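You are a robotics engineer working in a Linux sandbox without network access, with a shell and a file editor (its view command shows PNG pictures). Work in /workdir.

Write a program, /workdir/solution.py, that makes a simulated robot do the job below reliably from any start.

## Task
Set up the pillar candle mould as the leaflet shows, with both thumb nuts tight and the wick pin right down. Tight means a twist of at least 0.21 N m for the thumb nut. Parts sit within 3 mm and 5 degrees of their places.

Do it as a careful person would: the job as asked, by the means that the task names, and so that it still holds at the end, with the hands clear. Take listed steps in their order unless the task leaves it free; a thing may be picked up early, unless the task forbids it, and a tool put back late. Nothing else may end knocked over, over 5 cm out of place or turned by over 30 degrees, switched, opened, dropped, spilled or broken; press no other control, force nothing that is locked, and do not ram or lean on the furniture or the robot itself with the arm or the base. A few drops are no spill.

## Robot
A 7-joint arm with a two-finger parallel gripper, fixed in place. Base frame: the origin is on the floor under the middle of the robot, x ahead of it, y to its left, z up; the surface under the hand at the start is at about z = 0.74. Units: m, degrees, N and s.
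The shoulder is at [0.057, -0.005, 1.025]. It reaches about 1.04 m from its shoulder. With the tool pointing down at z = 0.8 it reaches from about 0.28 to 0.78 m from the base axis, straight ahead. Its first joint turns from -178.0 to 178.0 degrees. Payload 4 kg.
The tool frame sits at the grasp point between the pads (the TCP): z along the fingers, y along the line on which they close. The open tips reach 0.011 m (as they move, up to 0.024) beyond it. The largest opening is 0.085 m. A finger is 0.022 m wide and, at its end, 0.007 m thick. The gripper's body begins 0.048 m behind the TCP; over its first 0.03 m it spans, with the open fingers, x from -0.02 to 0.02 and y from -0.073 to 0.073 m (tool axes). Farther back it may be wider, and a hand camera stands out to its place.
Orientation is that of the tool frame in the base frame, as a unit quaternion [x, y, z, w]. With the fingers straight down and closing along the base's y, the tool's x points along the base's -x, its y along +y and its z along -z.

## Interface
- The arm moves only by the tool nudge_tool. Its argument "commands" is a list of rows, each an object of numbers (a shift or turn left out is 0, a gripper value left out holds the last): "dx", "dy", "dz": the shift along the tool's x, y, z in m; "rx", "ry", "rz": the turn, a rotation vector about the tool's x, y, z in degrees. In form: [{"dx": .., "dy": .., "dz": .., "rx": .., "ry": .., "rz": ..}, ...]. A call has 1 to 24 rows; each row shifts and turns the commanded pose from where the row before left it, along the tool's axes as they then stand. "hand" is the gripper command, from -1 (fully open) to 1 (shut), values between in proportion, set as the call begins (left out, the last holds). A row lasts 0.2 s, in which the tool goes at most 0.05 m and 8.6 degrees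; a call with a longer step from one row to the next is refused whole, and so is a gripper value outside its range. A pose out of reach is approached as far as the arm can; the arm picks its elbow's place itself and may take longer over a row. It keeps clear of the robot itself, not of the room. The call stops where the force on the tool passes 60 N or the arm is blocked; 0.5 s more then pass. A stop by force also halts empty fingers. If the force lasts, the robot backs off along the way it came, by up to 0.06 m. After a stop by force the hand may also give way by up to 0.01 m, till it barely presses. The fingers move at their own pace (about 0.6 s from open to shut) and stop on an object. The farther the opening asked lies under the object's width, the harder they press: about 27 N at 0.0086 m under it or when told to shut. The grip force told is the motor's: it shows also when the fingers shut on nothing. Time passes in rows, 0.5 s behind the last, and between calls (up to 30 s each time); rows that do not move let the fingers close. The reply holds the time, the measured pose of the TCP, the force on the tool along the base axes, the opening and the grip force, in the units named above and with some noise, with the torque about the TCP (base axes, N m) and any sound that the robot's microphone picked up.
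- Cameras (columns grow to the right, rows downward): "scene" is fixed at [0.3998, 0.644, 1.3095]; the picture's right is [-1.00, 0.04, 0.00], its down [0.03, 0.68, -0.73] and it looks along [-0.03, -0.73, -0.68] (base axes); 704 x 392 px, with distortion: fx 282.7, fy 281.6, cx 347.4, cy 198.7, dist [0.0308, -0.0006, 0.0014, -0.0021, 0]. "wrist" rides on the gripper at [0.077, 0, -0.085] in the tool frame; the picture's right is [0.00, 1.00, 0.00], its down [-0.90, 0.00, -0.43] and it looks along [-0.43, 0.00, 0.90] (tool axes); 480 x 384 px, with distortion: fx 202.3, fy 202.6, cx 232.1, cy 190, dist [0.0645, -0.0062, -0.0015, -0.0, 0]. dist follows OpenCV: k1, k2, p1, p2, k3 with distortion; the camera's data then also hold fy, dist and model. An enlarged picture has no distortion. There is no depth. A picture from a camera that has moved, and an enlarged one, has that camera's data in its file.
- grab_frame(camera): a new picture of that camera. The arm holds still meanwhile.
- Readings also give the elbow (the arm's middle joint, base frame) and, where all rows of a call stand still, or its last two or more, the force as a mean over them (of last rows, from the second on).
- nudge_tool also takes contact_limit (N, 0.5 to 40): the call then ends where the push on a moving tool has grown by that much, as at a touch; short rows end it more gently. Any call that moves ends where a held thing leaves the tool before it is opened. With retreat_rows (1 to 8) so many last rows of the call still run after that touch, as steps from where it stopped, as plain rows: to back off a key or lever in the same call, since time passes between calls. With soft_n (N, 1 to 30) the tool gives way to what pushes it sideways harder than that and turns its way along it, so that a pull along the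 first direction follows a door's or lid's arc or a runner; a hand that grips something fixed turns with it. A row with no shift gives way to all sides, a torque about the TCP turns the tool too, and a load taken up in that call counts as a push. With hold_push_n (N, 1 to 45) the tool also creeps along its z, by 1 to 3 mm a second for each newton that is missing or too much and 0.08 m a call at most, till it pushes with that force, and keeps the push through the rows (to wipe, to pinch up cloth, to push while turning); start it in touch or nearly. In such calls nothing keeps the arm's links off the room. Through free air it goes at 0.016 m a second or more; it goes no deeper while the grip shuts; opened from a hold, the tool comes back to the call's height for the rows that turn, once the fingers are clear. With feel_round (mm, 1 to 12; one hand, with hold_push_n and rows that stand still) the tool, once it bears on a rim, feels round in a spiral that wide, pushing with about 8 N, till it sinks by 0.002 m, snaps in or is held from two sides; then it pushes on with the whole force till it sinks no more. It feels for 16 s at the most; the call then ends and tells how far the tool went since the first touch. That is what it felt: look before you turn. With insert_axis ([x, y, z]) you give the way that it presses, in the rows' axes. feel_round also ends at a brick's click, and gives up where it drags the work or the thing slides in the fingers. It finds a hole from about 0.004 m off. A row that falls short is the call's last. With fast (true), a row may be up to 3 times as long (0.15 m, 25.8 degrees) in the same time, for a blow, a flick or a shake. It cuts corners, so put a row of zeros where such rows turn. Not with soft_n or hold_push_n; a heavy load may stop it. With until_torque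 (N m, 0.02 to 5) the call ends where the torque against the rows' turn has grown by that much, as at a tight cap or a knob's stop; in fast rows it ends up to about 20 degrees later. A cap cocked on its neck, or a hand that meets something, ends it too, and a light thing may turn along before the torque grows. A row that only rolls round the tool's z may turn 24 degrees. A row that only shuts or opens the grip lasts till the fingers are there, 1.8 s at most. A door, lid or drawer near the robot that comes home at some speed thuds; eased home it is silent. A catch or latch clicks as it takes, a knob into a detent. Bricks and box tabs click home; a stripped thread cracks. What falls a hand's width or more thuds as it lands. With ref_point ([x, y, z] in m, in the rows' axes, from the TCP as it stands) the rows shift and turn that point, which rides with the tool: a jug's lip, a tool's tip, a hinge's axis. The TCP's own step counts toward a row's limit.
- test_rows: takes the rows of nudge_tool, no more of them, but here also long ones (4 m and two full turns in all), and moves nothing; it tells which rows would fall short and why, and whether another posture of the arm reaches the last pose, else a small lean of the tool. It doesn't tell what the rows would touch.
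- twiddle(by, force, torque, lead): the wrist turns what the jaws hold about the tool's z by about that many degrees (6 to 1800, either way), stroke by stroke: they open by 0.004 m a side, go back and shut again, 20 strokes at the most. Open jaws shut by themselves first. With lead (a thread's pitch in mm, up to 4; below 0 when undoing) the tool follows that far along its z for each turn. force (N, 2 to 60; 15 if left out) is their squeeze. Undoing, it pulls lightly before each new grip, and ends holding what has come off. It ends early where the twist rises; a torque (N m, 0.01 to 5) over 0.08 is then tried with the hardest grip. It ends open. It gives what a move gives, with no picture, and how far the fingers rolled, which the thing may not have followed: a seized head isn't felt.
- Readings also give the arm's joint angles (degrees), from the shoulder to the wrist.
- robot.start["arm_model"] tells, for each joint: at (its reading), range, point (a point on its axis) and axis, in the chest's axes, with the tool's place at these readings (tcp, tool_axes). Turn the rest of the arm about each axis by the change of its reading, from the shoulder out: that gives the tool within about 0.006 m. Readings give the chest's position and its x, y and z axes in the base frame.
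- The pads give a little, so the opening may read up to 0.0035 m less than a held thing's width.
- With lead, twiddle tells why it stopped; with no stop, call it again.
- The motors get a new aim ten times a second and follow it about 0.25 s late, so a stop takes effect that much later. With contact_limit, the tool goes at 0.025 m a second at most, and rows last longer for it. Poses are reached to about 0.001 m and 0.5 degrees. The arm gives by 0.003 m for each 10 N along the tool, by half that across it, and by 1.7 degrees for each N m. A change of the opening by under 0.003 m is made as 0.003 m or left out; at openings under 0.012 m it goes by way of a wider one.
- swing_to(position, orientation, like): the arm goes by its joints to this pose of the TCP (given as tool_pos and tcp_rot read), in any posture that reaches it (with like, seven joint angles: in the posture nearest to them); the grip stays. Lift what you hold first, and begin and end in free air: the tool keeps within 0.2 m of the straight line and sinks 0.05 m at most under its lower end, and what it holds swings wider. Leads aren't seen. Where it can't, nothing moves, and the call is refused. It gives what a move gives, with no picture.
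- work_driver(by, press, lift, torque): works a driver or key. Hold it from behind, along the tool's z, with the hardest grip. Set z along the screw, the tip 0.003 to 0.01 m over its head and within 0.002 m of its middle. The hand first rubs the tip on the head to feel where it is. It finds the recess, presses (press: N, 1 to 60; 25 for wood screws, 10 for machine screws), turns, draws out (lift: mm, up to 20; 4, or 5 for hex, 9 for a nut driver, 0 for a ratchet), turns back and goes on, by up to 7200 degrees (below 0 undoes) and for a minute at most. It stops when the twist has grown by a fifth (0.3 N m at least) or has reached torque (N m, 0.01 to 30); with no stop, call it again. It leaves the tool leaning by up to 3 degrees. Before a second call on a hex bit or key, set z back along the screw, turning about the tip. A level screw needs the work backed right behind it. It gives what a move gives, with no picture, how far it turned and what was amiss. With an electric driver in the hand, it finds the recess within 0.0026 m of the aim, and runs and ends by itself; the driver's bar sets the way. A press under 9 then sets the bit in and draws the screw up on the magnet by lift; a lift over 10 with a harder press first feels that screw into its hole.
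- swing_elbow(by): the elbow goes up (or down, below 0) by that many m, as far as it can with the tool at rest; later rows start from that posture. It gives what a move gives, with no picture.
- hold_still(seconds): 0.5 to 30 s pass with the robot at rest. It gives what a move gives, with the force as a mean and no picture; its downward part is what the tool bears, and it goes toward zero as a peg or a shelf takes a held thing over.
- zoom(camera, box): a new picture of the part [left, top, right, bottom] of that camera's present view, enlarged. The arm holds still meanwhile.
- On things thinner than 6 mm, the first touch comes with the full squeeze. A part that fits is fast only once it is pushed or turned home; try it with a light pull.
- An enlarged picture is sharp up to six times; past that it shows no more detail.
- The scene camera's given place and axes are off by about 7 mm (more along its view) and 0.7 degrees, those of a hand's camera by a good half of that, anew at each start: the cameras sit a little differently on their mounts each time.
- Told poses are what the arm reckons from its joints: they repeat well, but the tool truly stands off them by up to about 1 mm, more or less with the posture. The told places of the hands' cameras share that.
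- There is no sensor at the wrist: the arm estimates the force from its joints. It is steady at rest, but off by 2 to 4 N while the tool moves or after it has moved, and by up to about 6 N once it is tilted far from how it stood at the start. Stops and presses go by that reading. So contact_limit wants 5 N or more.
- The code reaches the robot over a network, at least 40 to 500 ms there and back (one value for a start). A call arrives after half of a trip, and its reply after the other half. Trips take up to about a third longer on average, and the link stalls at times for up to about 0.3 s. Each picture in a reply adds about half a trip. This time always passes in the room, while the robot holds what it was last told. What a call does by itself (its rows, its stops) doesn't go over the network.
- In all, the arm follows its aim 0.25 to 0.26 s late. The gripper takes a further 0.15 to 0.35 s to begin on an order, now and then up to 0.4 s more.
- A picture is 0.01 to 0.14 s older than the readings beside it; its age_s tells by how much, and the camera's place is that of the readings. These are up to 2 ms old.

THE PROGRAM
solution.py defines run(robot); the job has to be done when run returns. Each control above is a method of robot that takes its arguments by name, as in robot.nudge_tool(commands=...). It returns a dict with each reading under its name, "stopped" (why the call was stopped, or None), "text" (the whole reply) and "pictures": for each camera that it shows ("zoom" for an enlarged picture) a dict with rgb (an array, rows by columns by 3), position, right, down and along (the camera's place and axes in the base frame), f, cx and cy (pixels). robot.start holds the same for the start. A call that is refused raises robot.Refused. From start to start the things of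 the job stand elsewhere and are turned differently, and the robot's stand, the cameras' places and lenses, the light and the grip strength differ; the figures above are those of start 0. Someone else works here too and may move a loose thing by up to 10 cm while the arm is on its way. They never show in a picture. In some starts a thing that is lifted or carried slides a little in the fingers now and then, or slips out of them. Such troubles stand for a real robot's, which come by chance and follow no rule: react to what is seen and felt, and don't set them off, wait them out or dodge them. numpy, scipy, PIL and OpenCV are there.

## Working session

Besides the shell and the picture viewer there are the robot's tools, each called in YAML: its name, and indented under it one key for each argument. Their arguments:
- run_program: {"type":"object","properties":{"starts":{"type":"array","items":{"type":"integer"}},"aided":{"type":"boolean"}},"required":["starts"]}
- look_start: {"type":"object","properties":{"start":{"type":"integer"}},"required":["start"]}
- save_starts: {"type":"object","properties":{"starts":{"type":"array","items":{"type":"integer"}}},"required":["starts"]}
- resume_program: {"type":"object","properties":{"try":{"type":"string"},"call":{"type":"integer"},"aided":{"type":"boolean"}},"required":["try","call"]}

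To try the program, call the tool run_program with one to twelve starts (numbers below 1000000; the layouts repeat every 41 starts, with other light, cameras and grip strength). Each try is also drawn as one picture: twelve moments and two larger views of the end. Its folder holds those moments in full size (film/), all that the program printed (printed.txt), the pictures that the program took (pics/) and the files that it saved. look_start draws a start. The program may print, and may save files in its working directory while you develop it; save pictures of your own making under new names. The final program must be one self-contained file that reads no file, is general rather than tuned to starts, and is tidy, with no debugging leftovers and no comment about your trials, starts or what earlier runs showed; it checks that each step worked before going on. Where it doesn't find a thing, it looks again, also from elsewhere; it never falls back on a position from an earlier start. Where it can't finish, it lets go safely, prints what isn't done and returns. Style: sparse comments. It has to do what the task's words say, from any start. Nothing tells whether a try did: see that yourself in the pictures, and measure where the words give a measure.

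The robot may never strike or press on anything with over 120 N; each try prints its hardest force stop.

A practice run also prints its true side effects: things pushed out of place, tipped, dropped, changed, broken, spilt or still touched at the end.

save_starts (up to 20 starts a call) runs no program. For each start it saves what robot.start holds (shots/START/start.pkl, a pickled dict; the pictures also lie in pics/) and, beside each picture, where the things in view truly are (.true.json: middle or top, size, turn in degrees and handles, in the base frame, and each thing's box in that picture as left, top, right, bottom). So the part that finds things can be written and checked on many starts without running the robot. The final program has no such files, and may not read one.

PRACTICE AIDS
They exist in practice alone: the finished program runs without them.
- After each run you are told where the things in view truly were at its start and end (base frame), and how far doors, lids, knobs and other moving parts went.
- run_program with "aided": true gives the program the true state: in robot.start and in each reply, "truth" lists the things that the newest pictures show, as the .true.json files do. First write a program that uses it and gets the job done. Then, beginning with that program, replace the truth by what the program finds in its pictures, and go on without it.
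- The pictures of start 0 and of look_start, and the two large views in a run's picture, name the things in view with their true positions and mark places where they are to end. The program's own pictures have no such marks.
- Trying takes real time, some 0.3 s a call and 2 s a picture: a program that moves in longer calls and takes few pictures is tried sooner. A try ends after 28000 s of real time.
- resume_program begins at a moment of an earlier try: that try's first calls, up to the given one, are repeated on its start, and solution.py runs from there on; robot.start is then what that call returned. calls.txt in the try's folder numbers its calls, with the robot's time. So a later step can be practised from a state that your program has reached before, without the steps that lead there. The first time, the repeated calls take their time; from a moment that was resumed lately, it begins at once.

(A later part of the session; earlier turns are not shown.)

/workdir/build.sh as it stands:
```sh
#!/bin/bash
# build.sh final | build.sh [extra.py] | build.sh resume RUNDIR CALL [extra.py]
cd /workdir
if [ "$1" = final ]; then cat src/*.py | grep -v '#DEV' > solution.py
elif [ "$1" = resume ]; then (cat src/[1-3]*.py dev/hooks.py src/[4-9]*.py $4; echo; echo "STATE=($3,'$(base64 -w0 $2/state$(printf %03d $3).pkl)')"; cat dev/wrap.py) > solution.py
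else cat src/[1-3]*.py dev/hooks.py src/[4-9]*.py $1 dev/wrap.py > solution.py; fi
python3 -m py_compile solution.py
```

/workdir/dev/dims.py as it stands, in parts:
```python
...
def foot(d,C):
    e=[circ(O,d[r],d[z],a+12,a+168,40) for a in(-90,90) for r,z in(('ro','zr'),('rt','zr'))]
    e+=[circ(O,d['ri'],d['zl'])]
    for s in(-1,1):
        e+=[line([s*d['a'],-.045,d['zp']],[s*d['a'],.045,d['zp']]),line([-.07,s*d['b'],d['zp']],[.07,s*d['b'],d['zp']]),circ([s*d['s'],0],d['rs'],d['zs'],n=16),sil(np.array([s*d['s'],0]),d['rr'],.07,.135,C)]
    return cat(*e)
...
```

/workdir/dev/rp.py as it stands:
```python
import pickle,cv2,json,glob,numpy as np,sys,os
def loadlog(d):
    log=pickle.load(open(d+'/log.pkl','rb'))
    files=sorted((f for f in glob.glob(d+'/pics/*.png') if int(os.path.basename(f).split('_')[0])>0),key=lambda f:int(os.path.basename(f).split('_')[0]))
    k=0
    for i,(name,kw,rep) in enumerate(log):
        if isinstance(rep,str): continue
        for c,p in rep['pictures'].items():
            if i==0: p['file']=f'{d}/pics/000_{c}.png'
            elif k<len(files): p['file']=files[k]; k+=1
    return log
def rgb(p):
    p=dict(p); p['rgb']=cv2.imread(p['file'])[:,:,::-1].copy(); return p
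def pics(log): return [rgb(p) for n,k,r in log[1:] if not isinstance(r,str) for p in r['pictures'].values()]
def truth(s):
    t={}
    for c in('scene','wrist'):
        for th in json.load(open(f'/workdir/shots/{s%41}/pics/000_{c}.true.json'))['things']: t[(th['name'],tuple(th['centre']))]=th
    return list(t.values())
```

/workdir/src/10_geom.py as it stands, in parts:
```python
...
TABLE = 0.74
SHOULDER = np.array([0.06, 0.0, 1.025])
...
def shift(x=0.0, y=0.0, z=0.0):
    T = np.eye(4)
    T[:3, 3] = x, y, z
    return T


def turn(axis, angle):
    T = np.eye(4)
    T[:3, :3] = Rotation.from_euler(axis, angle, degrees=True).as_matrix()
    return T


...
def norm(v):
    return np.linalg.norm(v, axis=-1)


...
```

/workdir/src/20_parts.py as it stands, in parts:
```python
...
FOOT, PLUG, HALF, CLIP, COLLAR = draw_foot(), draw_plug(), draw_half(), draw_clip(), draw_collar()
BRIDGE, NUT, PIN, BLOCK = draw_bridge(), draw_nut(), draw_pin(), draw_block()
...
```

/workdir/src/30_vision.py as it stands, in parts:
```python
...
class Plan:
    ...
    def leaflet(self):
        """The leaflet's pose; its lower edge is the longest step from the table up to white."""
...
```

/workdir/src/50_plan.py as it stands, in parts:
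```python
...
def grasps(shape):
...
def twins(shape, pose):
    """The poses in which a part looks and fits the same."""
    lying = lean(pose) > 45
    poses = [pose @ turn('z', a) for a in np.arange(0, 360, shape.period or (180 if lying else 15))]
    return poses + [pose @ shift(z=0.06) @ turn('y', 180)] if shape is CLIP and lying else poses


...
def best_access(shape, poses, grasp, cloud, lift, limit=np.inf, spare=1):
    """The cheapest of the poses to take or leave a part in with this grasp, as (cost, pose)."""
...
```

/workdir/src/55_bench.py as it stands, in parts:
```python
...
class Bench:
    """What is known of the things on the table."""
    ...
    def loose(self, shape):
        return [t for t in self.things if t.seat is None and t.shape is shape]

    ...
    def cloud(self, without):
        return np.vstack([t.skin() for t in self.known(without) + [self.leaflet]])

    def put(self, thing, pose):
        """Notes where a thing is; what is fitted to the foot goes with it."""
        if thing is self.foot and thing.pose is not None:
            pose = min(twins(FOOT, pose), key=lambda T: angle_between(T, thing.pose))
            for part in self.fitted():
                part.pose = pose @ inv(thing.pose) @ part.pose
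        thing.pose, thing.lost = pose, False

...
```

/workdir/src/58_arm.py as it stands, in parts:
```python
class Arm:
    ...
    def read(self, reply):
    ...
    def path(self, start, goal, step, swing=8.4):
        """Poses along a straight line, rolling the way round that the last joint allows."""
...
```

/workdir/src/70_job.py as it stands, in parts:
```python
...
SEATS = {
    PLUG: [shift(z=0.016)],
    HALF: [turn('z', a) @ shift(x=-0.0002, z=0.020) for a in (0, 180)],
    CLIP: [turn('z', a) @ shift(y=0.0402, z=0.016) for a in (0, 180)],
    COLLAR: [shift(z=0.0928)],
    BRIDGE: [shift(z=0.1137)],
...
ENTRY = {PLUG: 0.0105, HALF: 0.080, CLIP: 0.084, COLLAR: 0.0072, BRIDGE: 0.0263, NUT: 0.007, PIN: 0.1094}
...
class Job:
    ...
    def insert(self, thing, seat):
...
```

```bash
cd /workdir && cat dev/hooks.py dev/wrap.py dev/nv.py dev/pic.py dev/t_plan.py; ls dev; nproc; ls runs/018_start2 runs/018_start9
```

```text
STATE=None
import warnings; warnings.simplefilter("ignore")
def _fmt(v):
    if isinstance(v,np.ndarray):
        if v.shape==(4,4):
            r=Rotation.from_matrix(v[:3,:3]).as_euler('xyz',degrees=True)
            return '<%.1f %.1f %.1f|%.1f %.1f %.1f>'%(*(v[:3,3]*1000),*r)
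        if abs(v).max()<0.2 and v.shape==(3,): return '[%.1f %.1f %.1f]mm'%tuple(v*1000)
        return '['+' '.join('%.1f'%a for a in v.ravel())+']'
    if isinstance(v,(float,np.floating)): return '%.3g'%v
    return str(v)
def _calls(): return len(REC.log)-1+(STATE[0] if STATE else 0) if 'REC' in globals() else 0
def note(*a): print('#%d'%_calls(),*[_fmt(v) for v in a],file=open(globals().get('OUT','')+'notes.txt','a'),flush=True)
_shown=[0]
_TN=dict(foot=('mould foot',(0,0,70)),plug=('mould plug',(0,0,11)),half=('mould half',(13.9,0,40)),clip=('mould clip',(0,0,30)),collar=('pouring collar',(0,0,10.5)),bridge=('mould bridge',(0,0,11)),nut=('thumb nut',(0,0,8.5)),pin=('wick pin',(0,0,64.3)),block=('pin block',(0,0,20)))
def show(fit,tag):
    import os
    d=inv(fit.pivot)@fit.pose@inv(fit.guess)@fit.pivot
    _shown[0]+=1
    err=''
    tr=REC.log[-1][2].get('truth') if 'REC' in globals() and not isinstance(REC.log[-1][2],str) else None
    if tr and fit.shape.name in _TN:
        name,c=_TN[fit.shape.name]; c=apply(fit.pose,np.array(c)*MM)
        tr=[t for t in (tr['things'] if isinstance(tr,dict) else tr) if t['name']==name]
        if tr:
            t=min(tr,key=lambda t:norm(np.array(t['centre'])-c)); e=(c-np.array(t['centre']))@fit.pivot[:3,:3]*1000
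            err='err[%.1f %.1f %.1f]'%tuple(e)+''.join(' %s=%s'%(k,v) for k,v in t.items() if k not in('name','centre','size','yaw','box','handles'))
    note('o%d'%_shown[0],tag,fit.shape.name,'q%.2f n%d'%(fit.quality,fit.count),'d',d,err)
    ims=[]
    for v in fit.views[:6]:
        im=v.image[:,:,::-1].astype(np.uint8).copy()
        P,_=visible_edges(fit.shape,fit.pose,v,fit.others)
        for u in v.project(apply(fit.pose,P)): cv2.circle(im,tuple(int(round(a*16)) for a in u),12,(0,255,0),-1,cv2.LINE_AA,4)
        cv2.putText(im,'%s %s q%.2f'%(tag,fit.shape.name,fit.quality),(3,378),0,0.5,(255,255,0),1)
        ims.append(cv2.resize(im,(480,384)))
    cv2.imwrite(globals().get('OUT','')+'o%03d.jpg'%_shown[0],np.hstack(ims),[1,92])
import pickle as _pk, io as _io
def _shapes(): return {s.name:s for s in (FOOT,PLUG,HALF,CLIP,COLLAR,BRIDGE,NUT,PIN,BLOCK)}
def checkpoint(job):
    b=job.bench; a=job.arm
    st=dict(things=[{k:v for k,v in vars(t).items() if k!='shape'} for t in b.things],
        bench={k:v for k,v in vars(b).items() if k not in('things','foot','leaflet')},leaflet=b.leaflet.pose,
        job={k:v for k,v in vars(job).items() if k not in('robot','arm','bench','eyes','foot','finishing')},
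        camera=job.eyes.camera,lens={k:v for k,v in job.eyes.lens.items() if k!='rgb'},aim=a.aim,
        held=b.things.index(a.held) if a.held else None,grasp=vars(a.grasp) if a.grasp else None)
    _pk.dump(st,open('state%03d.pkl'%_calls(),'wb'))
    note('== checkpoint')
def restore(job):
    if not STATE: return False
    import base64
    st=_pk.loads(base64.b64decode(STATE[1])); b=job.bench; a=job.arm
    for t,d in zip(b.things,st['things']): vars(t).update(d)
    vars(b).update(st['bench']); b.leaflet.pose=st['leaflet']; vars(job).update(st['job'])
    job.eyes.camera=st['camera']; a.aim=st['aim']
    if st['grasp']: a.grasp=Grasp.__new__(Grasp); vars(a.grasp).update(st['grasp'])
    if st['held'] is not None: a.held=b.things[st['held']]
    return True




# ---- development recorder
import pickle as _pk
class _Rec:
    def __init__(s, robot):
        s._r=robot; s.start=robot.start; s.Refused=robot.Refused; s.log=[('start',{},s._strip(robot.start))]
    def _strip(s,rep):
        r=dict(rep); r['pictures']={k:{a:b for a,b in p.items() if a!='rgb'} for k,p in rep.get('pictures',{}).items()}
        for k in('scene','wrist'): r.pop(k,None)
        return r
    def __getattr__(s,name):
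        def f(**kw):
            try: rep=getattr(s._r,name)(**kw)
            except s.Refused as e:
                s.log.append((name,kw,str(e))); raise
            s.log.append((name,kw,s._strip(rep))); return rep
        return f
_run=run
def run(robot):
    if STATE:
        import base64
        robot.start.setdefault('pictures',{})
        robot.start['pictures']['wrist']=dict(_pk.loads(base64.b64decode(STATE[1]))['lens'],rgb=np.zeros((384,480,3),np.uint8))
    rec=_Rec(robot)
    globals()['REC']=rec
    try: _run(rec)
    finally: _pk.dump(rec.log,open('log.pkl','wb'))
import sys,re
# nv.py notes from to : compact view
a,b=int(sys.argv[2]),int(sys.argv[3]); pat=sys.argv[4] if len(sys.argv)>4 else ''
for l in open(sys.argv[1]+'/notes.txt'):
    m=re.match(r'#(\d+)',l)
    if m and a<=int(m[1])<=b and 'checkpoint' not in l and re.search(pat,l):
        print(l.strip().replace('foot_top_z=','z').replace('-0.0','0').replace('0.0 ','0 ').replace('0.0|','0|').replace('0.0>','0>')[:150])
import sys; sys.path.insert(0,'/workdir/dev')
from rp import *
# pic.py ncols scale run:call[:x0,y0,x1,y1] ...
n,sc=int(sys.argv[1]),float(sys.argv[2]); ims=[]
for a in sys.argv[3:]:
    p=a.split(':'); log=loadlog('/workdir/runs/'+p[0]); im=cv2.imread(list(log[int(p[1])][2]['pictures'].values())[-1]['file'])
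    if len(p)>2: x0,y0,x1,y1=map(int,p[2].split(',')); im=im[y0:y1,x0:x1]
    im=cv2.resize(im,None,fx=sc,fy=sc,interpolation=cv2.INTER_CUBIC if sc>1 else cv2.INTER_AREA); cv2.putText(im,a[:18],(3,14),0,0.5,(255,0,255),1); ims.append(im)
h=max(i.shape[0] for i in ims); w=max(i.shape[1] for i in ims)
ims=[cv2.copyMakeBorder(i,0,h-i.shape[0],0,w-i.shape[1],0) for i in ims]
while len(ims)%n: ims.append(ims[0]*0)
cv2.imwrite('/workdir/dev/v.png',np.vstack([np.hstack(ims[i:i+n]) for i in range(0,len(ims),n)]))
import sys; sys.path.insert(0,'/workdir/dev')
from rp import *
import time
exec(''.join(open(f).read() for f in sorted(glob.glob('/workdir/src/*.py'))))
def note(*a): note.last=a
NM={'mould foot':FOOT,'mould plug':PLUG,'mould half':HALF,'mould clip':CLIP,'pouring collar':COLLAR,'mould bridge':BRIDGE,'thumb nut':NUT,'wick pin':PIN,'pin block':BLOCK}
LF={1:(.716,.176,-4),2:(.748,.131,14),3:(.798,.244,-10),4:(.841,-.038,0),5:(.724,.156,5),8:(.855,.094,-6),10:(.796,.235,-7),11:(.696,.06,-1),13:(.826,.187,-5),14:(.708,.102,-7),17:(.84,.147,6),19:(.774,.121,3),0:(.788,.165,-12)}
def tpose(th):
    T=shift(*th['centre'][:2],TABLE)@turn('z',th['yaw'])
    return T@shift(-0.0139) if th['name']=='mould half' else T@IN_BLOCK if th['name']=='wick pin' else T
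for s in map(int,sys.argv[1:]):
    b=Bench(); tr=[t for t in truth(s) if t['name'] in NM]
    for t in tr:
        th=next(x for x in b.things if x.lost and x.shape is NM[t['name']]); b.put(th,tpose(t))
    l=LF.get(s,(1.2,0,0)); b.leaflet.pose=shift(l[0],l[1],TABLE)@turn('z',l[2])@turn('y',30)
    b.ground=np.float32([t.pose[:2,3] for t in b.known()])
    job=Job.__new__(Job); job.bench=b; job.foot=b.foot
    out=f'{s}: stud {stud_reach(b.foot.pose):.3f}'; t0=time.time()
    if stud_reach(b.foot.pose)>STUD_REACH:
        goal,bl=job.plan_slide(); out+=f' slide {((goal-b.foot.pose)[:2,3]*1000).round()} {note.last[2]:.0f} {note.last[3]}'; b.foot.pose=goal
        for t in bl: t.pose=job.table_poses(t)[0]
    for shape in SEATS:
        while [t for t in b.loose(shape) if not t.lost]:
            thing=max((t for t in b.loose(shape) if not t.lost),key=lambda t:apart(t.pose,shift(*SHOULDER)))
            seats=[T for S in job.free_seats(shape) for T in twins(shape,b.foot.pose@S)]; cloud=b.cloud(thing)
            p=plan_transfer(shape,thing.pose,seats,cloud,(lift_of(thing),ENTRY[shape]+0.003)); out+=f' | {shape.name} {note.last[2]:.1f}'
            if p is None:
                p=plan_transfer(shape,thing.pose,job.table_poses(thing),cloud,(0.01,0.01)); out+=f' RE{note.last[2]:.1f}'
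                if p is None or out.count('RE')>3: thing.seat=job.free_seats(shape)[0]; thing.pose=b.foot.pose@thing.seat
                else: thing.pose=p[2]
                continue
            out+=f' t{lean(p[0].tool):.0f}' if lean(p[0].tool)>1 else ''
            thing.pose=p[2]; thing.seat=inv(b.foot.pose)@p[2]
            if shape is NUT: thing.pose=raised(thing.pose,-0.0073)
        for thing in b.fitted(shape):
          try:
            if shape in(PLUG,PIN):
                g=plan_touch(shape,thing.pose,[Grasp((0,0,shape.levels[-1]),0,tilt,0.02*(shape is PLUG),0,0) for tilt in (0,-8,8,-16,16)],b.cloud(thing)); out+=f' p{lean(g.tool):.0f}'
            if shape in(HALF,CLIP,NUT):
                g=plan_touch(shape,thing.pose,grasps(shape)[:1 if shape is NUT else None],b.cloud(thing)); out+=f' s{lean(g.tool):.0f}'
          except Trouble as e: out+=' TROUBLE'
    print(out,f'{time.time()-t0:.0f}s',flush=True)
base.py
cal0.py
calls.py
det.py
dims.py
ed.py
ef.py
ft.py
hooks.py
lay.py
m0.png
m12.png
m18.png
m6.png
meas.py
mm.py
mont.py
mosaic.py
mount0.npy
mount0b.npy
nv.py
pic.py
quant.py
quant2.py
replay.py
rp.py
t1.py
t2.py
t3.py
t4.py
t5.py
t6.py
t7.py
t8.py
t_leaf.py
t_plan.py
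t_survey.py
tune.py
v.png
wrap.py
x_fing.py
x_topple.py
2
runs/018_start2:
calls.txt
film
film.png
log.pkl
notes.txt
o001.jpg
o002.jpg
o003.jpg
o004.jpg
o005.jpg
o006.jpg
o007.jpg
o008.jpg
o009.jpg
o010.jpg
o011.jpg
o012.jpg
o013.jpg
o014.jpg
o015.jpg
o016.jpg
o017.jpg
o018.jpg
o019.jpg
o020.jpg
o021.jpg
o022.jpg
o023.jpg
o024.jpg
o025.jpg
o026.jpg
o027.jpg
o028.jpg
o029.jpg
o030.jpg
o031.jpg
o032.jpg
o033.jpg
o034.jpg
o035.jpg
o036.jpg
o037.jpg
o038.jpg
o039.jpg
o040.jpg
o041.jpg
o042.jpg
o043.jpg
o044.jpg
o045.jpg
o046.jpg
o047.jpg
o048.jpg
o049.jpg
o050.jpg
o051.jpg
o052.jpg
o053.jpg
o054.jpg
o055.jpg
o056.jpg
o057.jpg
o058.jpg
o059.jpg
o060.jpg
o061.jpg
o062.jpg
o063.jpg
o064.jpg
o065.jpg
o066.jpg
o067.jpg
o068.jpg
o069.jpg
o070.jpg
o071.jpg
pics
printed.txt
solution.py
state039.pkl
state050.pkl
state069.pkl
state084.pkl
state095.pkl
state113.pkl
state127.pkl
state159.pkl
state173.pkl
state184.pkl
state201.pkl
state212.pkl
state231.pkl
state250.pkl

runs/018_start9:
calls.txt
film
film.png
log.pkl
notes.txt
o001.jpg
o002.jpg
o003.jpg
o004.jpg
o005.jpg
o006.jpg
o007.jpg
o008.jpg
o009.jpg
o010.jpg
o011.jpg
o012.jpg
o013.jpg
o014.jpg
o015.jpg
o016.jpg
o017.jpg
o018.jpg
o019.jpg
o020.jpg
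o021.jpg
o022.jpg
o023.jpg
o024.jpg
o025.jpg
o026.jpg
o027.jpg
o028.jpg
o029.jpg
o030.jpg
o031.jpg
o032.jpg
o033.jpg
o034.jpg
o035.jpg
o036.jpg
o037.jpg
o038.jpg
o039.jpg
o040.jpg
o041.jpg
o042.jpg
o043.jpg
o044.jpg
o045.jpg
o046.jpg
o047.jpg
o048.jpg
o049.jpg
o050.jpg
o051.jpg
o052.jpg
o053.jpg
o054.jpg
o055.jpg
o056.jpg
o057.jpg
o058.jpg
o059.jpg
o060.jpg
o061.jpg
o062.jpg
o063.jpg
o064.jpg
o065.jpg
o066.jpg
o067.jpg
o068.jpg
o069.jpg
o070.jpg
o071.jpg
o072.jpg
o073.jpg
o074.jpg
o075.jpg
o076.jpg
o077.jpg
pics
printed.txt
solution.py
state039.pkl
state050.pkl
state064.pkl
state075.pkl
state094.pkl
state108.pkl
state140.pkl
state154.pkl
state165.pkl
state171.pkl
state182.pkl
state188.pkl
state199.pkl
state205.pkl
state216.pkl
state230.pkl
state241.pkl
state256.pkl
```

View /workdir/start0/pics/000_scene.png

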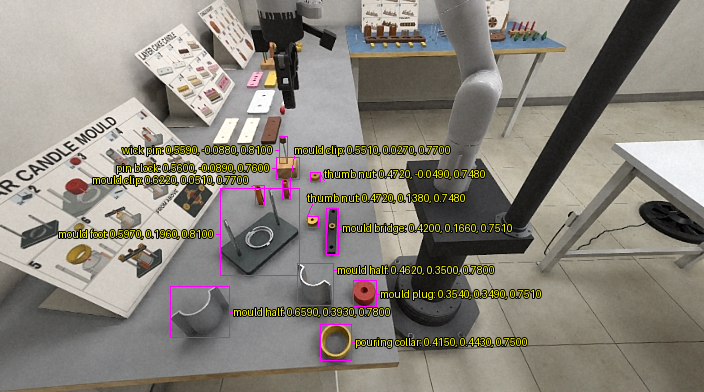

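```bash
cd /workdir && cp -r src bak/src_f && ./build.sh
```

```text
(no output)
```

run_program:
  starts: [8,6,10,1,11,13]
  aided: true

```text
start 8: the program ran to its end; ended at 3321 s after 2074 calls; force stops 0; side effects: none; picture: runs/019_start8/film.png
truly, at the start (base frame, m): mould foot middle [0.731, 0.217, 0.81], turned -91.0 degrees; mould plug middle [0.542, -0.1, 0.751], turned -19.0 degrees; mould half middle [0.611, 0.276, 0.78], turned -105.0 degrees; mould clip middle [0.597, 0.027, 0.77], turned -121.0 degrees; mould half middle [0.711, 0.369, 0.78], turned -47.0 degrees; mould clip middle [0.574, -0.012, 0.77], turned -101.0 degrees; pouring collar middle [0.486, 0.304, 0.75], turned -143.0 degrees; mould bridge middle [0.557, 0.152, 0.751], turned -65.0 degrees; wick pin middle [0.68, -0.152, 0.81], turned -57.0 degrees; thumb nut middle [0.535, 0.035, 0.748], turned 53.0 degrees; thumb nut middle [0.739, 0.026, 0.748], turned -118.0 degrees; pin block middle [0.682, -0.153, 0.76], turned -57.0 degrees; brown wax layer middle [0.75, -0.4, 0.748], turned -90.0 degrees
truly, at the end (base frame, m): mould foot middle [0.718, 0.203, 0.81], turned -81.0 degrees; mould half middle [0.716, 0.216, 0.8], turned 101.0 degrees; mould clip middle [0.679, 0.195, 0.786], turned 99.0 degrees; mould half middle [0.721, 0.188, 0.8], turned -79.0 degrees; mould clip middle [0.546, -0.093, 0.77], turned 0.0 degrees; pouring collar middle [0.486, 0.304, 0.75], turned -143.0 degrees; mould bridge middle [0.557, 0.152, 0.751], turned -65.0 degrees; wick pin middle [0.68, -0.152, 0.81], turned -57.0 degrees; thumb nut middle [0.535, 0.035, 0.748], turned 53.0 degrees; thumb nut middle [0.739, 0.026, 0.748], turned -118.0 degrees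; pin block middle [0.682, -0.153, 0.76], turned -57.0 degrees; brown wax layer middle [0.75, -0.4, 0.748], turned -90.0 degrees
Stopped: the steps make no headway. Not done: collar, nut, nut, pin, clip, clip, bridge.

start 6: the program ran to its end; ended at 859 s after 346 calls; force stops 0; side effects: none; picture: runs/019_start6/film.png
truly, at the start (base frame, m): mould foot middle [0.579, 0.325, 0.81], turned 121.0 degrees; mould plug middle [0.466, 0.137, 0.751], turned -30.0 degrees; mould half middle [0.323, 0.419, 0.78], turned 30.0 degrees; mould clip middle [0.641, 0.179, 0.77], turned -105.0 degrees; mould half middle [0.557, 0.482, 0.78], turned -37.0 degrees; mould clip middle [0.602, 0.12, 0.77], turned -86.0 degrees; pouring collar middle [0.428, 0.398, 0.75], turned 173.0 degrees; mould bridge middle [0.357, 0.278, 0.751], turned -81.0 degrees; wick pin middle [0.534, -0.004, 0.81], turned -112.0 degrees; thumb nut middle [0.372, 0.079, 0.748], turned 29.0 degrees; thumb nut middle [0.44, 0.058, 0.748], turned 40.0 degrees
truly, at the end (base frame, m): mould foot middle [0.579, 0.325, 0.81], turned 121.0 degrees; mould plug middle [0.58, 0.325, 0.767], turned -35.0 degrees; mould half middle [0.572, 0.337, 0.8], turned 122.0 degrees; mould clip middle [0.613, 0.346, 0.786], turned -58.0 degrees; mould half middle [0.587, 0.313, 0.8], turned -58.0 degrees; mould clip middle [0.545, 0.304, 0.786], turned 121.0 degrees; pouring collar middle [0.58, 0.325, 0.843], turned 174.0 degrees; mould bridge middle [0.579, 0.325, 0.865], turned 121.0 degrees; wick pin middle [0.58, 0.326, 0.831], turned -89.0 degrees; thumb nut middle [0.548, 0.376, 0.874], turned 111.0 degrees; thumb nut middle [0.611, 0.274, 0.874], turned -178.0 degrees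; leaflet middle [0.835, 0.235, 0.873], turned -98.0 degrees; pin block middle [0.534, -0.005, 0.76], turned -112.0 degrees
Trying again: the plug is not where it was.
The mould is set up.

start 10: the program ran to its end; ended at 967 s after 387 calls; force stops 0; side effects: none; picture: runs/019_start10/film.png
truly, at the start (base frame, m): mould foot middle [0.644, 0.371, 0.81], turned -39.0 degrees; mould plug middle [0.702, 0.132, 0.751], turned 87.0 degrees; mould half middle [0.423, 0.241, 0.78], turned -157.0 degrees; mould clip middle [0.598, 0.107, 0.77], turned -68.0 degrees; mould half middle [0.417, 0.357, 0.78], turned 122.0 degrees; mould clip middle [0.703, 0.05, 0.77], turned -117.0 degrees; pouring collar middle [0.431, 0.466, 0.75], turned -126.0 degrees; mould bridge middle [0.508, 0.245, 0.751], turned -92.0 degrees; wick pin middle [0.67, -0.1, 0.81], turned -115.0 degrees; thumb nut middle [0.553, 0.115, 0.748], turned 70.0 degrees; thumb nut middle [0.644, 0.169, 0.748], turned 176.0 degrees
truly, at the end (base frame, m): mould foot middle [0.628, 0.361, 0.81], turned -39.0 degrees; mould plug middle [0.628, 0.362, 0.767], turned -180.0 degrees; mould half middle [0.639, 0.353, 0.8], turned -39.0 degrees; mould clip middle [0.653, 0.392, 0.786], turned -40.0 degrees; mould half middle [0.617, 0.371, 0.8], turned 141.0 degrees; mould clip middle [0.603, 0.331, 0.786], turned 141.0 degrees; pouring collar middle [0.628, 0.362, 0.843], turned -121.0 degrees; mould bridge middle [0.628, 0.361, 0.865], turned 141.0 degrees; wick pin middle [0.628, 0.361, 0.831], turned -144.0 degrees; thumb nut middle [0.675, 0.323, 0.874], turned 16.0 degrees; thumb nut middle [0.582, 0.399, 0.874], turned 168.0 degrees; leaflet middle [0.892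, 0.217, 0.873], turned -97.0 degrees
Trying again: the collar is not where it was.
The mould is set up.

start 1: the program ran to its end; ended at 795 s after 312 calls; force stops 0; side effects: none; picture: runs/019_start1/film.png
truly, at the start (base frame, m): mould foot middle [0.546, 0.119, 0.81], turned -13.0 degrees; mould plug middle [0.385, 0.36, 0.751], turned 35.0 degrees; mould half middle [0.5, 0.274, 0.78], turned 106.0 degrees; mould clip middle [0.532, 0.006, 0.77], turned -97.0 degrees; mould half middle [0.495, 0.359, 0.78], turned -69.0 degrees; mould clip middle [0.589, -0.076, 0.77], turned -72.0 degrees; pouring collar middle [0.358, 0.15, 0.75], turned 85.0 degrees; mould bridge middle [0.424, 0.155, 0.751], turned -94.0 degrees; wick pin middle [0.682, -0.127, 0.81], turned -104.0 degrees; thumb nut middle [0.341, -0.016, 0.748], turned 27.0 degrees; thumb nut middle [0.539, -0.047, 0.748], turned -132.0 degrees; pin block middle [0.682, -0.129, 0.76], turned -104.0 degrees; brown wax layer middle [0.65, -0.4, 0.748], turned -90.0 degrees; cream wax layer middle [0.735, -0.4, 0.746], turned -90.0 degrees
truly, at the end (base frame, m): mould foot middle [0.546, 0.12, 0.81], turned -13.0 degrees; mould plug middle [0.547, 0.12, 0.767], turned 141.0 degrees; mould half middle [0.533, 0.123, 0.8], turned 167.0 degrees; mould clip middle [0.537, 0.081, 0.786], turned 167.0 degrees; mould half middle [0.56, 0.117, 0.8], turned -14.0 degrees; mould clip middle [0.555, 0.158, 0.786], turned -13.0 degrees; pouring collar middle [0.547, 0.12, 0.843], turned 116.0 degrees; mould bridge middle [0.546, 0.12, 0.865], turned 167.0 degrees; wick pin middle [0.546, 0.12, 0.831], turned 122.0 degrees; thumb nut middle [0.488, 0.133, 0.874], turned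 -85.0 degrees; thumb nut middle [0.605, 0.106, 0.874], turned 146.0 degrees; leaflet middle [0.811, 0.162, 0.873], turned -94.0 degrees; pin block middle [0.682, -0.129, 0.76], turned -104.0 degrees
The mould is set up.

start 11: the program ran to its end; ended at 839 s after 310 calls; force stops 0; side effects: none; picture: runs/019_start11/film.png
truly, at the start (base frame, m): mould foot middle [0.423, -0.181, 0.81], turned 81.0 degrees; mould plug middle [0.458, 0.25, 0.751], turned 166.0 degrees; mould half middle [0.598, 0.156, 0.78], turned -36.0 degrees; mould clip middle [0.635, 0.075, 0.77], turned -78.0 degrees; mould half middle [0.595, 0.265, 0.78], turned -160.0 degrees; mould clip middle [0.476, -0.041, 0.77], turned -91.0 degrees; pouring collar middle [0.342, 0.21, 0.75], turned -132.0 degrees; mould bridge middle [0.486, 0.104, 0.751], turned -69.0 degrees; wick pin middle [0.572, -0.213, 0.81], turned -105.0 degrees; thumb nut middle [0.397, 0.021, 0.748], turned -139.0 degrees; thumb nut middle [0.574, 0.069, 0.748], turned 97.0 degrees
truly, at the end (base frame, m): mould foot middle [0.423, -0.181, 0.81], turned 81.0 degrees; mould plug middle [0.424, -0.181, 0.767], turned 126.0 degrees; mould half middle [0.421, -0.195, 0.8], turned -98.0 degrees; mould clip middle [0.463, -0.187, 0.786], turned -98.0 degrees; mould half middle [0.425, -0.167, 0.8], turned 82.0 degrees; mould clip middle [0.384, -0.175, 0.786], turned 81.0 degrees; pouring collar middle [0.424, -0.181, 0.843], turned -169.0 degrees; mould bridge middle [0.423, -0.181, 0.865], turned 81.0 degrees; wick pin middle [0.424, -0.181, 0.831], turned 111.0 degrees; thumb nut middle [0.433, -0.122, 0.874], turned -147.0 degrees; thumb nut middle [0.414, -0.24, 0.875], turned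 22.0 degrees; pin block middle [0.572, -0.215, 0.76], turned -105.0 degrees; brown wax layer middle [0.65, -0.45, 0.748], turned -90.0 degrees
The mould is set up.

start 13: the program ran to its end; ended at 1028 s after 395 calls; force stops 0; side effects: none; picture: runs/019_start13/film.png
truly, at the start (base frame, m): mould foot middle [0.669, 0.151, 0.81], turned 3.0 degrees; mould plug middle [0.533, 0.349, 0.751], turned -150.0 degrees; mould half middle [0.407, 0.139, 0.78], turned -140.0 degrees; mould clip middle [0.525, 0.034, 0.77], turned -122.0 degrees; mould half middle [0.618, 0.319, 0.78], turned 1.0 degrees; mould clip middle [0.756, 0.063, 0.77], turned -104.0 degrees; pouring collar middle [0.426, 0.286, 0.75], turned 169.0 degrees; mould bridge middle [0.507, 0.158, 0.751], turned -61.0 degrees; wick pin middle [0.531, -0.164, 0.81], turned -115.0 degrees; thumb nut middle [0.431, 0.033, 0.748], turned -62.0 degrees; thumb nut middle [0.577, 0.003, 0.748], turned 62.0 degrees
truly, at the end (base frame, m): mould foot middle [0.669, 0.151, 0.81], turned 3.0 degrees; mould plug middle [0.669, 0.151, 0.767], turned -123.0 degrees; mould half middle [0.655, 0.151, 0.8], turned -176.0 degrees; mould clip middle [0.666, 0.192, 0.786], turned 4.0 degrees; mould half middle [0.683, 0.153, 0.8], turned 4.0 degrees; mould clip middle [0.672, 0.112, 0.786], turned -177.0 degrees; pouring collar middle [0.669, 0.151, 0.843], turned -158.0 degrees; mould bridge middle [0.669, 0.151, 0.865], turned 3.0 degrees; wick pin middle [0.669, 0.151, 0.831], turned -176.0 degrees; thumb nut middle [0.729, 0.154, 0.874], turned -144.0 degrees; thumb nut middle [0.609, 0.148, 0.875], turned 117.0 degrees; leaflet middle [0.922, 0.177, 0.873], turned -95.0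 degrees; pin block middle [0.531, -0.165, 0.76], turned -115.0 degrees
Trying again: the half slipped out of the fingers.
Trying again: the bridge slipped out of the fingers.
The mould is set up.
```

```bash
cd /workdir; python3 dev/nv.py runs/019_start8 100 260 | head -120
```

```text
#101 in 0 0 7 [-0.2 0.1 0.9]mm [-1.2 -0.1 4.7]
#104 o37 see half q0.66 n256 d <-1.3 1.0 0|0 0 0.2> err[-0.4 0.1 -1.0] tilt=0 z[0.76, 0.84]
#104 seated half <-1.3 0.9 0|0 0 0.2>
#104 plan half 5.35
#108 o38 see half q0.89 n215 d <-0.1 0.6 0|0 0 0.2> err[-0.1 0.1 0.0] tilt=0 z[0.74, 0.82]
#110 o39 see half q0.86 n165 d <-0.4 -0.6 0|0 0 -0.1> err[-0.5 -0.4 0.0] tilt=0 z[0.74, 0.82]
#112 down [-0.2 -0.2 0.7]mm [-0.3 0 1.2]
#113 grip 0.0064 [-0.6 -0.2 1.7]
#114 o40 held half q0.60 n125 d <0 -1.4 0|0 0 -1.6> err[0.6 -0.2 0] tilt=1 z[0.74, 0.821]
#118 o41 held half q0.79 n126 d <0 0.1 -0.1|-0.8 -0.2 0.3> err[0.4 -0.6 -0.4] tilt=1 z[0.899, 0.979]
#118 o42 held half q0.82 n126 d <0.4 0.1 -0.8|-0.8 -0.1 0.5> err[0.7 -0.6 -1.1] tilt=1 z[0.899, 0.979]
#119 o43 see foot q0.83 n302 d <0.9 0.8 0|0 0 0.6> err[-0.7 0.9 -0.9] tilt=0 z[0.74, 0.88]
#121 o44 held half q0.86 n126 d <0 0 0.2|-0.3 0.1 0.2> err[0.1 -0.3 -0.3] tilt=1 z[0.848, 0.929]
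#121 o45 held half q0.87 n127 d <0.1 0 -0.1|-0.4 0.2 0.3> err[0.2 -0.3 -0.5] tilt=1 z[0.848, 0.929]
#125 in 0 0 7 [0.6 -0.6 1.2]mm [0.6 1.0 4.7]
#128 o46 see half q0.80 n129 d <0.5 -1.9 0|0 0 0.1> err[0.4 -1.0 -0.8] tilt=0 z[0.76, 0.84]
#128 seated half <0.5 -2.0 0|0 0 0.1>
#130 o47 see foot q0.79 n249 d <0 -0.9 0|0 0 0.1> err[-0.7 0 -0.9] tilt=0 z[0.74, 0.88]
#131 o48 see half q0.83 n163 d <0.1 0.5 0|0 0 0> err[-0.9 0 -1.0] tilt=0 z[0.76, 0.84]
#131 misfit half <0.1 0.4 0|0 0 0>
#133 o49 see foot q0.79 n235 d <-0.3 -0.1 0|0 0 0.1> err[-0.9 -0.1 -0.9] tilt=0 z[0.74, 0.88]
#134 o50 see half q0.84 n162 d <0.6 -0.5 0|0 0 -0.1> err[0.4 -0.5 -0.8] tilt=0 z[0.76, 0.84]
#134 misfit half <0.6 -0.5 0|0 0 -0.1>
#134 plan clip 4.75
#138 o51 see clip q0.81 n113 d <0.5 0 0|0 0 0.6> err[0.2 -0.4 0.0] tilt=0 z[0.74, 0.8]
#140 o52 see clip q0.74 n134 d <0.2 0 0|0 0 0.1> err[0.4 -0.4 0] tilt=0 z[0.74, 0.8]
#142 down [-0.3 0.2 0.7]mm [0.4 -0.2 1.9]
#143 grip 0.0179 [0.5 -0.2 2.1]
#144 o53 held clip q0.75 n108 d <0.2 -0.1 0|0 0 0> err[0.6 -0.6 0.0] tilt=0 z[0.74, 0.8]
#148 o54 held clip q0.73 n108 d <0 0 -0.1|0.1 -0.2 -0.1> err[0.7 0.5 -0.2] tilt=1 z[0.897, 0.957]
#148 o55 held clip q0.67 n110 d <0 0.2 -0.1|0.3 -0.2 0> err[0.7 0.5 -0.2] tilt=1 z[0.897, 0.957]
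#149 o56 see foot q0.74 n300 d <-0.6 0.7 0|0 0 -0.3> err[-1.5 0.6 -0.9] tilt=0 z[0.74, 0.88]
#150 o57 see half q0.82 n190 d <1.0 -1.3 0|0 0 0.2> err[0.1 -0.7 -0.8] tilt=0 z[0.76, 0.84]
#150 o58 see half q0.77 n175 d <-0.5 1.1 0|0 0 0.3> err[-0.7 0 -1.0] tilt=0 z[0.76, 0.84]
#152 o59 held clip q0.72 n108 d <0 0 0|0 0 -0.1> err[0.5 -0.4 -0.9] tilt=1 z[0.847, 0.908]
#152 o60 held clip q0.69 n108 d <0.2 0.2 -0.3|0.3 -0.1 0> err[0.6 -0.3 -1.2] tilt=1 z[0.847, 0.908]
#154 stopped stopped in row 5: the force on the tool changed by as much a [-1.1 0.1 1.7]
#154 in 0 0 7 [1.3 -0.6 85.6]mm [-1.1 0.1 1.7]
#157 stopped stopped in row 5: the force on the tool changed by as much a [-1.2 1.4 0.7]
#157 in 1.1 0 7 [0.8 -0.6 85.6]mm [-1.2 1.4 0.7]
#161 stopped stopped in row 22: the force on the tool changed by as much  [-1.9 -1.0 2.4]
#161 in -1.1 0 7 [-0.2 -0.4 1.8]mm [-1.9 -1.0 2.4]
#165 o61 see clip q0.61 n91 d <0.2 -1.2 0|0 0 -0.2> err[0.6 -0.3 -1.2] tilt=0 z[0.756, 0.816]
#165 o62 freer clip q0.60 n91 d <0.2 -1.2 0.1|0 0 -0.1> err[0.5 -0.3 -1.1] tilt=0 z[0.756, 0.816]
#165 seated clip <0.2 -1.2 0|0 0 -0.2>
#165 plan clip inf
#165 plan clip 0
#168 o63 see clip q0.80 n107 d <1.1 -0.1 0|0 0 -0.8> err[0.8 0.1 0.0] tilt=0 z[0.74, 0.8]
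#170 o64 see clip q0.73 n117 d <-0.3 0.5 0|0 0 -0.3> err[0.5 0.5 0.0] tilt=0 z[0.74, 0.8]
#172 down [-0.5 0.1 1.3]mm [-1.2 0.7 0.6]
#173 grip 0.0179 [-1.7 1.0 0.5]
#174 o65 held clip q0.73 n90 d <-0.1 0 0|0 0 -1.3> err[0.2 -0.4 0] tilt=1 z[0.74, 0.8]
#176 plan clip inf
#176 plan clip inf
#176 plan clip inf
#176 plan clip inf
#176 plan clip inf
#176 plan clip inf
#176 plan clip inf
#176 plan clip inf
#176 plan clip inf
#176 plan clip inf
#176 plan clip inf
#176 plan clip inf
#178 o66 held clip q0.73 n90 d <0 0.1 -0.2|0.2 0.1 0> err[-0.2 -0.1 0] tilt=1 z[0.775, 0.835]
#178 o67 held clip q0.76 n90 d <-1.3 0.1 1.3|0.1 0.7 0.1> err[-1.3 -0.1 1.6] tilt=1 z[0.775, 0.835]
#180 stopped stopped in row 6: the force on the tool changed by as much a [-0.9 0.6 1.2]
#180 set down <-0.6 0 0.1|0 0.3 0> [-0.9 0.6 1.2]
#183 plan clip inf
#183 plan clip 0
#186 o68 see clip q0.79 n109 d <-0.8 -0.6 0|0 0 -1.4> err[-0.4 -0.7 0.0] tilt=0 z[0.74, 0.8]
#188 o69 see clip q0.75 n134 d <0 -0.3 0|0 0 0.1> err[-0.3 -1.0 0.0] tilt=0 z[0.74, 0.8]
#190 down [-0.1 0.5 0.9]mm [-1.1 0.7 1.4]
#191 grip 0.0179 [-0.9 0.7 1.6]
#192 o70 held clip q0.71 n104 d <-0.5 -0.1 0|0 0 -0.4> err[0.5 -0.8 0.0] tilt=1 z[0.74, 0.8]
#194 plan clip inf
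#194 plan clip inf
#194 plan clip inf
#194 plan clip inf
#194 plan clip inf
#194 plan clip inf
#194 plan clip inf
#194 plan clip inf
#194 plan clip inf
#194 plan clip inf
#194 plan clip inf
#194 plan clip inf
#196 o71 held clip q0.75 n106 d <0 0.2 0|0.3 -0.1 0> err[0 -0.6 -0.1] tilt=1 z[0.775, 0.835]
#196 o72 held clip q0.75 n110 d <-1.3 0.2 1.6|0.3 0.6 0.1> err[-1.1 -0.6 1.5] tilt=1 z[0.775, 0.835]
#198 stopped stopped in row 7: the force on the tool changed by as much a [-1.0 0.6 0.7]
#198 set down <-0.1 0.3 0|0.1 -0.1 0> [-1.0 0.6 0.7]
#201 plan clip inf
#201 plan clip 0
#204 o73 see clip q0.82 n113 d <-0.4 0.1 0|0 0 -0.5> err[0 -0.9 0] tilt=0 z[0.74, 0.8]
#206 o74 see clip q0.72 n134 d <0.1 0.1 0|0 0 0.1> err[0.1 -0.8 0] tilt=0 z[0.74, 0.8]
#208 down [-0.1 0 0.6]mm [-0.8 -0.4 2.3]
#209 grip 0.0179 [-0.8 -0.3 2.5]
#210 o75 held clip q0.69 n106 d <0 -0.1 0|0 0 -0.4> err[0.8 -0.2 0] tilt=1 z[0.74, 0.8]
#212 plan clip inf
#212 plan clip inf
#212 plan clip inf
#212 plan clip inf
#212 plan clip inf
#212 plan clip inf
#212 plan clip inf
#212 plan clip inf
#212 plan clip inf
#212 plan clip inf
#212 plan clip inf
#212 plan clip inf
#214 o76 held clip q0.75 n108 d <0 0 0|0.1 0 0.1> err[0.3 -0.8 0] tilt=1 z[0.775, 0.835]
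#214 o77 held clip q0.73 n110 d <-1.5 0.2 1.8|0.2 0.7 0.1> err[-1.0 -0.7 1.8] tilt=1 z[0.775, 0.835]
#216 stopped stopped in row 6: the force on the tool changed by as much a [-0.6 0 1.1]
#216 set down <0 -0.1 0|0 -0.1 0> [-0.6 0 1.1]
#219 plan clip inf
#219 plan clip 0
#222 o78 see clip q0.81 n113 d <-0.4 0.3 0|0 0 -0.5> err[0 0.3 0.0] tilt=0 z[0.74, 0.8]
#224 o79 see clip q0.77 n134 d <0.4 -0.4 0|0 0 0.1> err[0.4 -0.2 0.0] tilt=0 z[0.74, 0.8]
#226 down [0.4 0.2 0.2]mm [-0.4 0.1 1.3]
#227 grip 0.0179 [-0.7 0.1 1.2]Exception ignored on flushing sys.stdout:
BrokenPipeError: [Errno 32] Broken pipe
```

```bash
cd /workdir && cat > dev/ld.py <<'EOF'
import sys,glob,pickle,time,os; sys.path.insert(0,'/workdir/dev')
from rp import *
exec(''.join(open(f).read() for f in sorted(glob.glob('/workdir/src/*.py'))))
def note(*a): note.last=a
def show(*a): pass
def load(path):
    st=pickle.load(open(path,'rb')); b=Bench()
    if len(st['things'])!=len(b.things):
        # parts were removed by the experiment: match by size of list is impossible, keep order by guess
        raise SystemExit('things removed')
    for t,d in zip(b.things,st['things']): vars(t).update(d)
    vars(b).update(st['bench']); b.leaflet.pose=st['leaflet']
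    job=Job.__new__(Job); job.bench=b; job.foot=b.foot
    return job,st
def fmt(T):
    r=Rotation.from_matrix(T[:3,:3]).as_euler('xyz',degrees=True)
    return '<%.1f %.1f %.1f|%.1f %.1f %.1f>'%(*(T[:3,3]*1000),*r)
EOF
cat > dev/t_reach.py <<'EOF'
exec(open('/workdir/dev/ld.py').read())
def mk(dist,yaw,az=15):
    b=Bench(); b.leaflet.pose=shift(1.3,0,TABLE)
    b.put(b.foot,shift(*SHOULDER[:2],TABLE)@turn('z',az)@shift(dist)@turn('z',yaw))
    return b
for dist in (0.62,0.64,0.66,0.68,0.70):
  for yaw in (0,30,45,60,75,90,105,120,150):
    b=mk(dist,yaw); out=f'{dist} {yaw:3d} '
    for shape in SEATS:
        for S in SEATS[shape]:
            t=b.loose(shape)[0]; goal=b.foot.pose@S; cloud=b.cloud(t)
            if shape in (CLIP,HALF,NUT):
                best=np.inf; n=0
                for g in grasps(shape):
                    c,_=best_access(shape,twins(shape,goal),g,cloud,ENTRY[shape]+0.003,np.inf if shape is CLIP else best-g.cost)
                    best=min(best,c+g.cost); n+=c<np.inf
                out+=f'| {shape.name} d{norm(goal[:2,3]-SHOULDER[:2]):.3f} {best:.1f}'+(f' n{n}' if shape is CLIP else '')
            t.seat=S; b.put(t,goal)
    print(out,flush=True)
EOF
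timeout 550 python3 dev/t_reach.py
```

```text
0.62   0 | half d0.620 0.0| half d0.620 1.0| clip d0.621 3.0 n32| clip d0.621 3.0 n32| nut d0.560 0.0| nut d0.680 1.2
0.62  30 | half d0.620 0.0| half d0.620 1.0| clip d0.601 3.0 n32| clip d0.641 3.0 n19| nut d0.569 0.0| nut d0.673 1.2
0.62  45 | half d0.620 0.0| half d0.620 1.0| clip d0.592 3.0 n32| clip d0.649 3.0 n14| nut d0.579 0.0| nut d0.664 1.2
0.62  60 | half d0.620 0.0| half d0.620 1.0| clip d0.586 3.0 n31| clip d0.655 3.6 n7| nut d0.592 0.0| nut d0.652 0.1
0.62  75 | half d0.620 0.0| half d0.620 1.0| clip d0.581 3.0 n16| clip d0.659 4.0 n5| nut d0.607 0.0| nut d0.638 0.0
0.62  90 | half d0.620 0.0| half d0.620 1.0| clip d0.580 3.0 n16| clip d0.660 4.1 n5| nut d0.623 0.0| nut d0.623 0.0
0.62 105 | half d0.620 0.0| half d0.620 1.0| clip d0.581 3.0 n16| clip d0.659 4.0 n5| nut d0.638 0.0| nut d0.607 0.0
0.62 120 | half d0.620 0.0| half d0.620 1.0| clip d0.586 3.0 n31| clip d0.655 3.6 n7| nut d0.652 0.1| nut d0.592 0.0
0.62 150 | half d0.620 0.0| half d0.620 1.0| clip d0.601 3.0 n32| clip d0.641 3.0 n19| nut d0.673 1.2| nut d0.569 0.0
0.64   0 | half d0.640 1.1| half d0.640 1.0| clip d0.641 3.0 n32| clip d0.641 3.0 n32| nut d0.580 0.0| nut d0.700 1.2
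0.64  30 | half d0.640 0.0| half d0.640 1.0| clip d0.621 3.0 n32| clip d0.661 4.1 n14| nut d0.589 0.0| nut d0.693 1.2
0.64  45 | half d0.640 0.0| half d0.640 1.0| clip d0.612 3.0 n32| clip d0.669 4.9 n10| nut d0.599 0.0| nut d0.684 1.2
0.64  60 | half d0.640 0.0| half d0.640 1.0| clip d0.606 3.0 n31| clip d0.675 5.5 n5| nut d0.612 0.0| nut d0.672 1.2
0.64  75 | half d0.640 0.0| half d0.640 1.0| clip d0.601 3.0 n16| clip d0.679 5.9 n4| nut d0.627 0.0| nut d0.658 0.7
0.64  90 | half d0.640 0.0| half d0.640 1.0| clip d0.600 3.0 n16| clip d0.680 6.0 n4| nut d0.643 0.0| nut d0.643 0.0
0.64 105 | half d0.640 0.0| half d0.640 1.0| clip d0.601 3.0 n16| clip d0.679 5.9 n4| nut d0.658 0.7| nut d0.627 0.0
0.64 120 | half d0.640 0.0| half d0.640 1.0| clip d0.606 3.0 n31| clip d0.675 5.5 n5| nut d0.672 1.2| nut d0.612 0.0
0.64 150 | half d0.640 0.0| half d0.640 1.2| clip d0.621 3.0 n32| clip d0.661 4.1 n14| nut d0.693 1.2| nut d0.589 0.0
0.66   0 | half d0.660 1.2| half d0.660 1.0| clip d0.661 3.9 n32| clip d0.661 3.9 n32| nut d0.600 0.0| nut d0.720 2.3
0.66  30 | half d0.660 1.2| half d0.660 1.0| clip d0.641 3.0 n32| clip d0.681 6.0 n8| nut d0.609 0.0| nut d0.713 1.6
0.66  45 | half d0.660 1.2| half d0.660 1.0| clip d0.632 3.0 n32| clip d0.689 6.8 n6| nut d0.619 0.0| nut d0.704 1.2
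0.66  60 | half d0.660 0.7| half d0.660 1.0| clip d0.626 3.0 n31| clip d0.695 8.7 n3| nut d0.632 0.0| nut d0.692 1.2
0.66  75 | half d0.660 0.1| half d0.660 1.0| clip d0.621 3.0 n16| clip d0.699 8.6 n2| nut d0.647 0.0| nut d0.678 1.2
0.66  90 | half d0.660 0.0| half d0.660 1.0| clip d0.620 3.0 n16| clip d0.700 8.6 n2| nut d0.663 1.1| nut d0.663 1.1
0.66 105 | half d0.660 0.0| half d0.660 1.2| clip d0.621 3.0 n16| clip d0.699 8.6 n2| nut d0.678 1.2| nut d0.647 0.0
0.66 120 | half d0.660 0.0| half d0.660 1.8| clip d0.626 3.0 n31| clip d0.695 8.7 n3| nut d0.692 1.2| nut d0.632 0.0
0.66 150 | half d0.660 0.0| half d0.660 2.8| clip d0.641 3.0 n32| clip d0.681 6.0 n8| nut d0.713 1.6| nut d0.609 0.0
0.68   0 | half d0.680 2.5| half d0.680 2.2| clip d0.681 5.9 n22| clip d0.681 5.9 n22| nut d0.620 0.0| nut d0.740 2.5
0.68  30 | half d0.680 1.2| half d0.680 1.7| clip d0.661 3.0 n32| clip d0.701 10.8 n4| nut d0.629 0.0| nut d0.733 2.5
0.68  45 | half d0.680 1.2| half d0.680 1.8| clip d0.652 3.0 n32| clip d0.709 10.7 n4| nut d0.639 0.0| nut d0.724 2.5
0.68  60 | half d0.680 1.2| half d0.680 2.0| clip d0.645 3.0 n31| clip d0.715 10.6 n2| nut d0.652 0.1| nut d0.712 1.6
0.68  75 | half d0.680 1.2| half d0.680 2.2| clip d0.641 3.0 n16| clip d0.719 10.5 n1| nut d0.667 1.2| nut d0.698 1.2
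0.68  90 | half d0.680 1.2| half d0.680 2.6| clip d0.640 3.0 n16| clip d0.720 10.5 n1| nut d0.683 1.2| nut d0.683 1.2
0.68 105 | half d0.680 1.1| half d0.680 2.8| clip d0.641 3.0 n16| clip d0.719 10.5 n1| nut d0.698 1.2| nut d0.667 1.2
0.68 120 | half d0.680 0.8| half d0.680 2.8| clip d0.645 3.0 n31| clip d0.715 10.6 n2| nut d0.712 1.6| nut d0.652 0.1
0.68 150 | half d0.680 0.8| half d0.680 2.8| clip d0.661 3.0 n32| clip d0.701 10.8 n4| nut d0.733 2.5| nut d0.629 0.0
0.7   0 | half d0.700 4.4| half d0.700 2.6| clip d0.701 inf n0| clip d0.701 inf n0| nut d0.640 0.0| nut d0.760 2.5
0.7  30 | half d0.700 1.8| half d0.700 2.6| clip d0.681 3.9 n30| clip d0.721 inf n0| nut d0.649 0.0| nut d0.753 2.5
0.7  45 | half d0.700 1.2| half d0.700 2.6| clip d0.672 3.0 n30| clip d0.729 12.6 n2| nut d0.659 0.8| nut d0.744 2.5
0.7  60 | half d0.700 1.2| half d0.700 3.1| clip d0.665 3.0 n30| clip d0.735 12.5 n2| nut d0.672 1.2| nut d0.732 2.5
0.7  75 | half d0.700 1.2| half d0.700 2.8| clip d0.661 3.0 n15| clip d0.739 12.4 n1| nut d0.687 1.2| nut d0.718 2.1
0.7  90 | half d0.700 1.2| half d0.700 2.8| clip d0.660 3.0 n15| clip d0.740 12.4 n1| nut d0.703 1.2| nut d0.703 1.2
0.7 105 | half d0.700 1.5| half d0.700 2.8| clip d0.661 3.0 n15| clip d0.739 12.4 n1| nut d0.718 2.1| nut d0.687 1.2
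0.7 120 | half d0.700 1.8| half d0.700 2.8| clip d0.665 3.0 n30| clip d0.735 12.5 n2| nut d0.732 2.5| nut d0.672 1.2
0.7 150 | half d0.700 1.2| half d0.700 4.0| clip d0.681 3.9 n30| clip d0.721 inf n0| nut d0.753 2.5| nut d0.649 0.0
```

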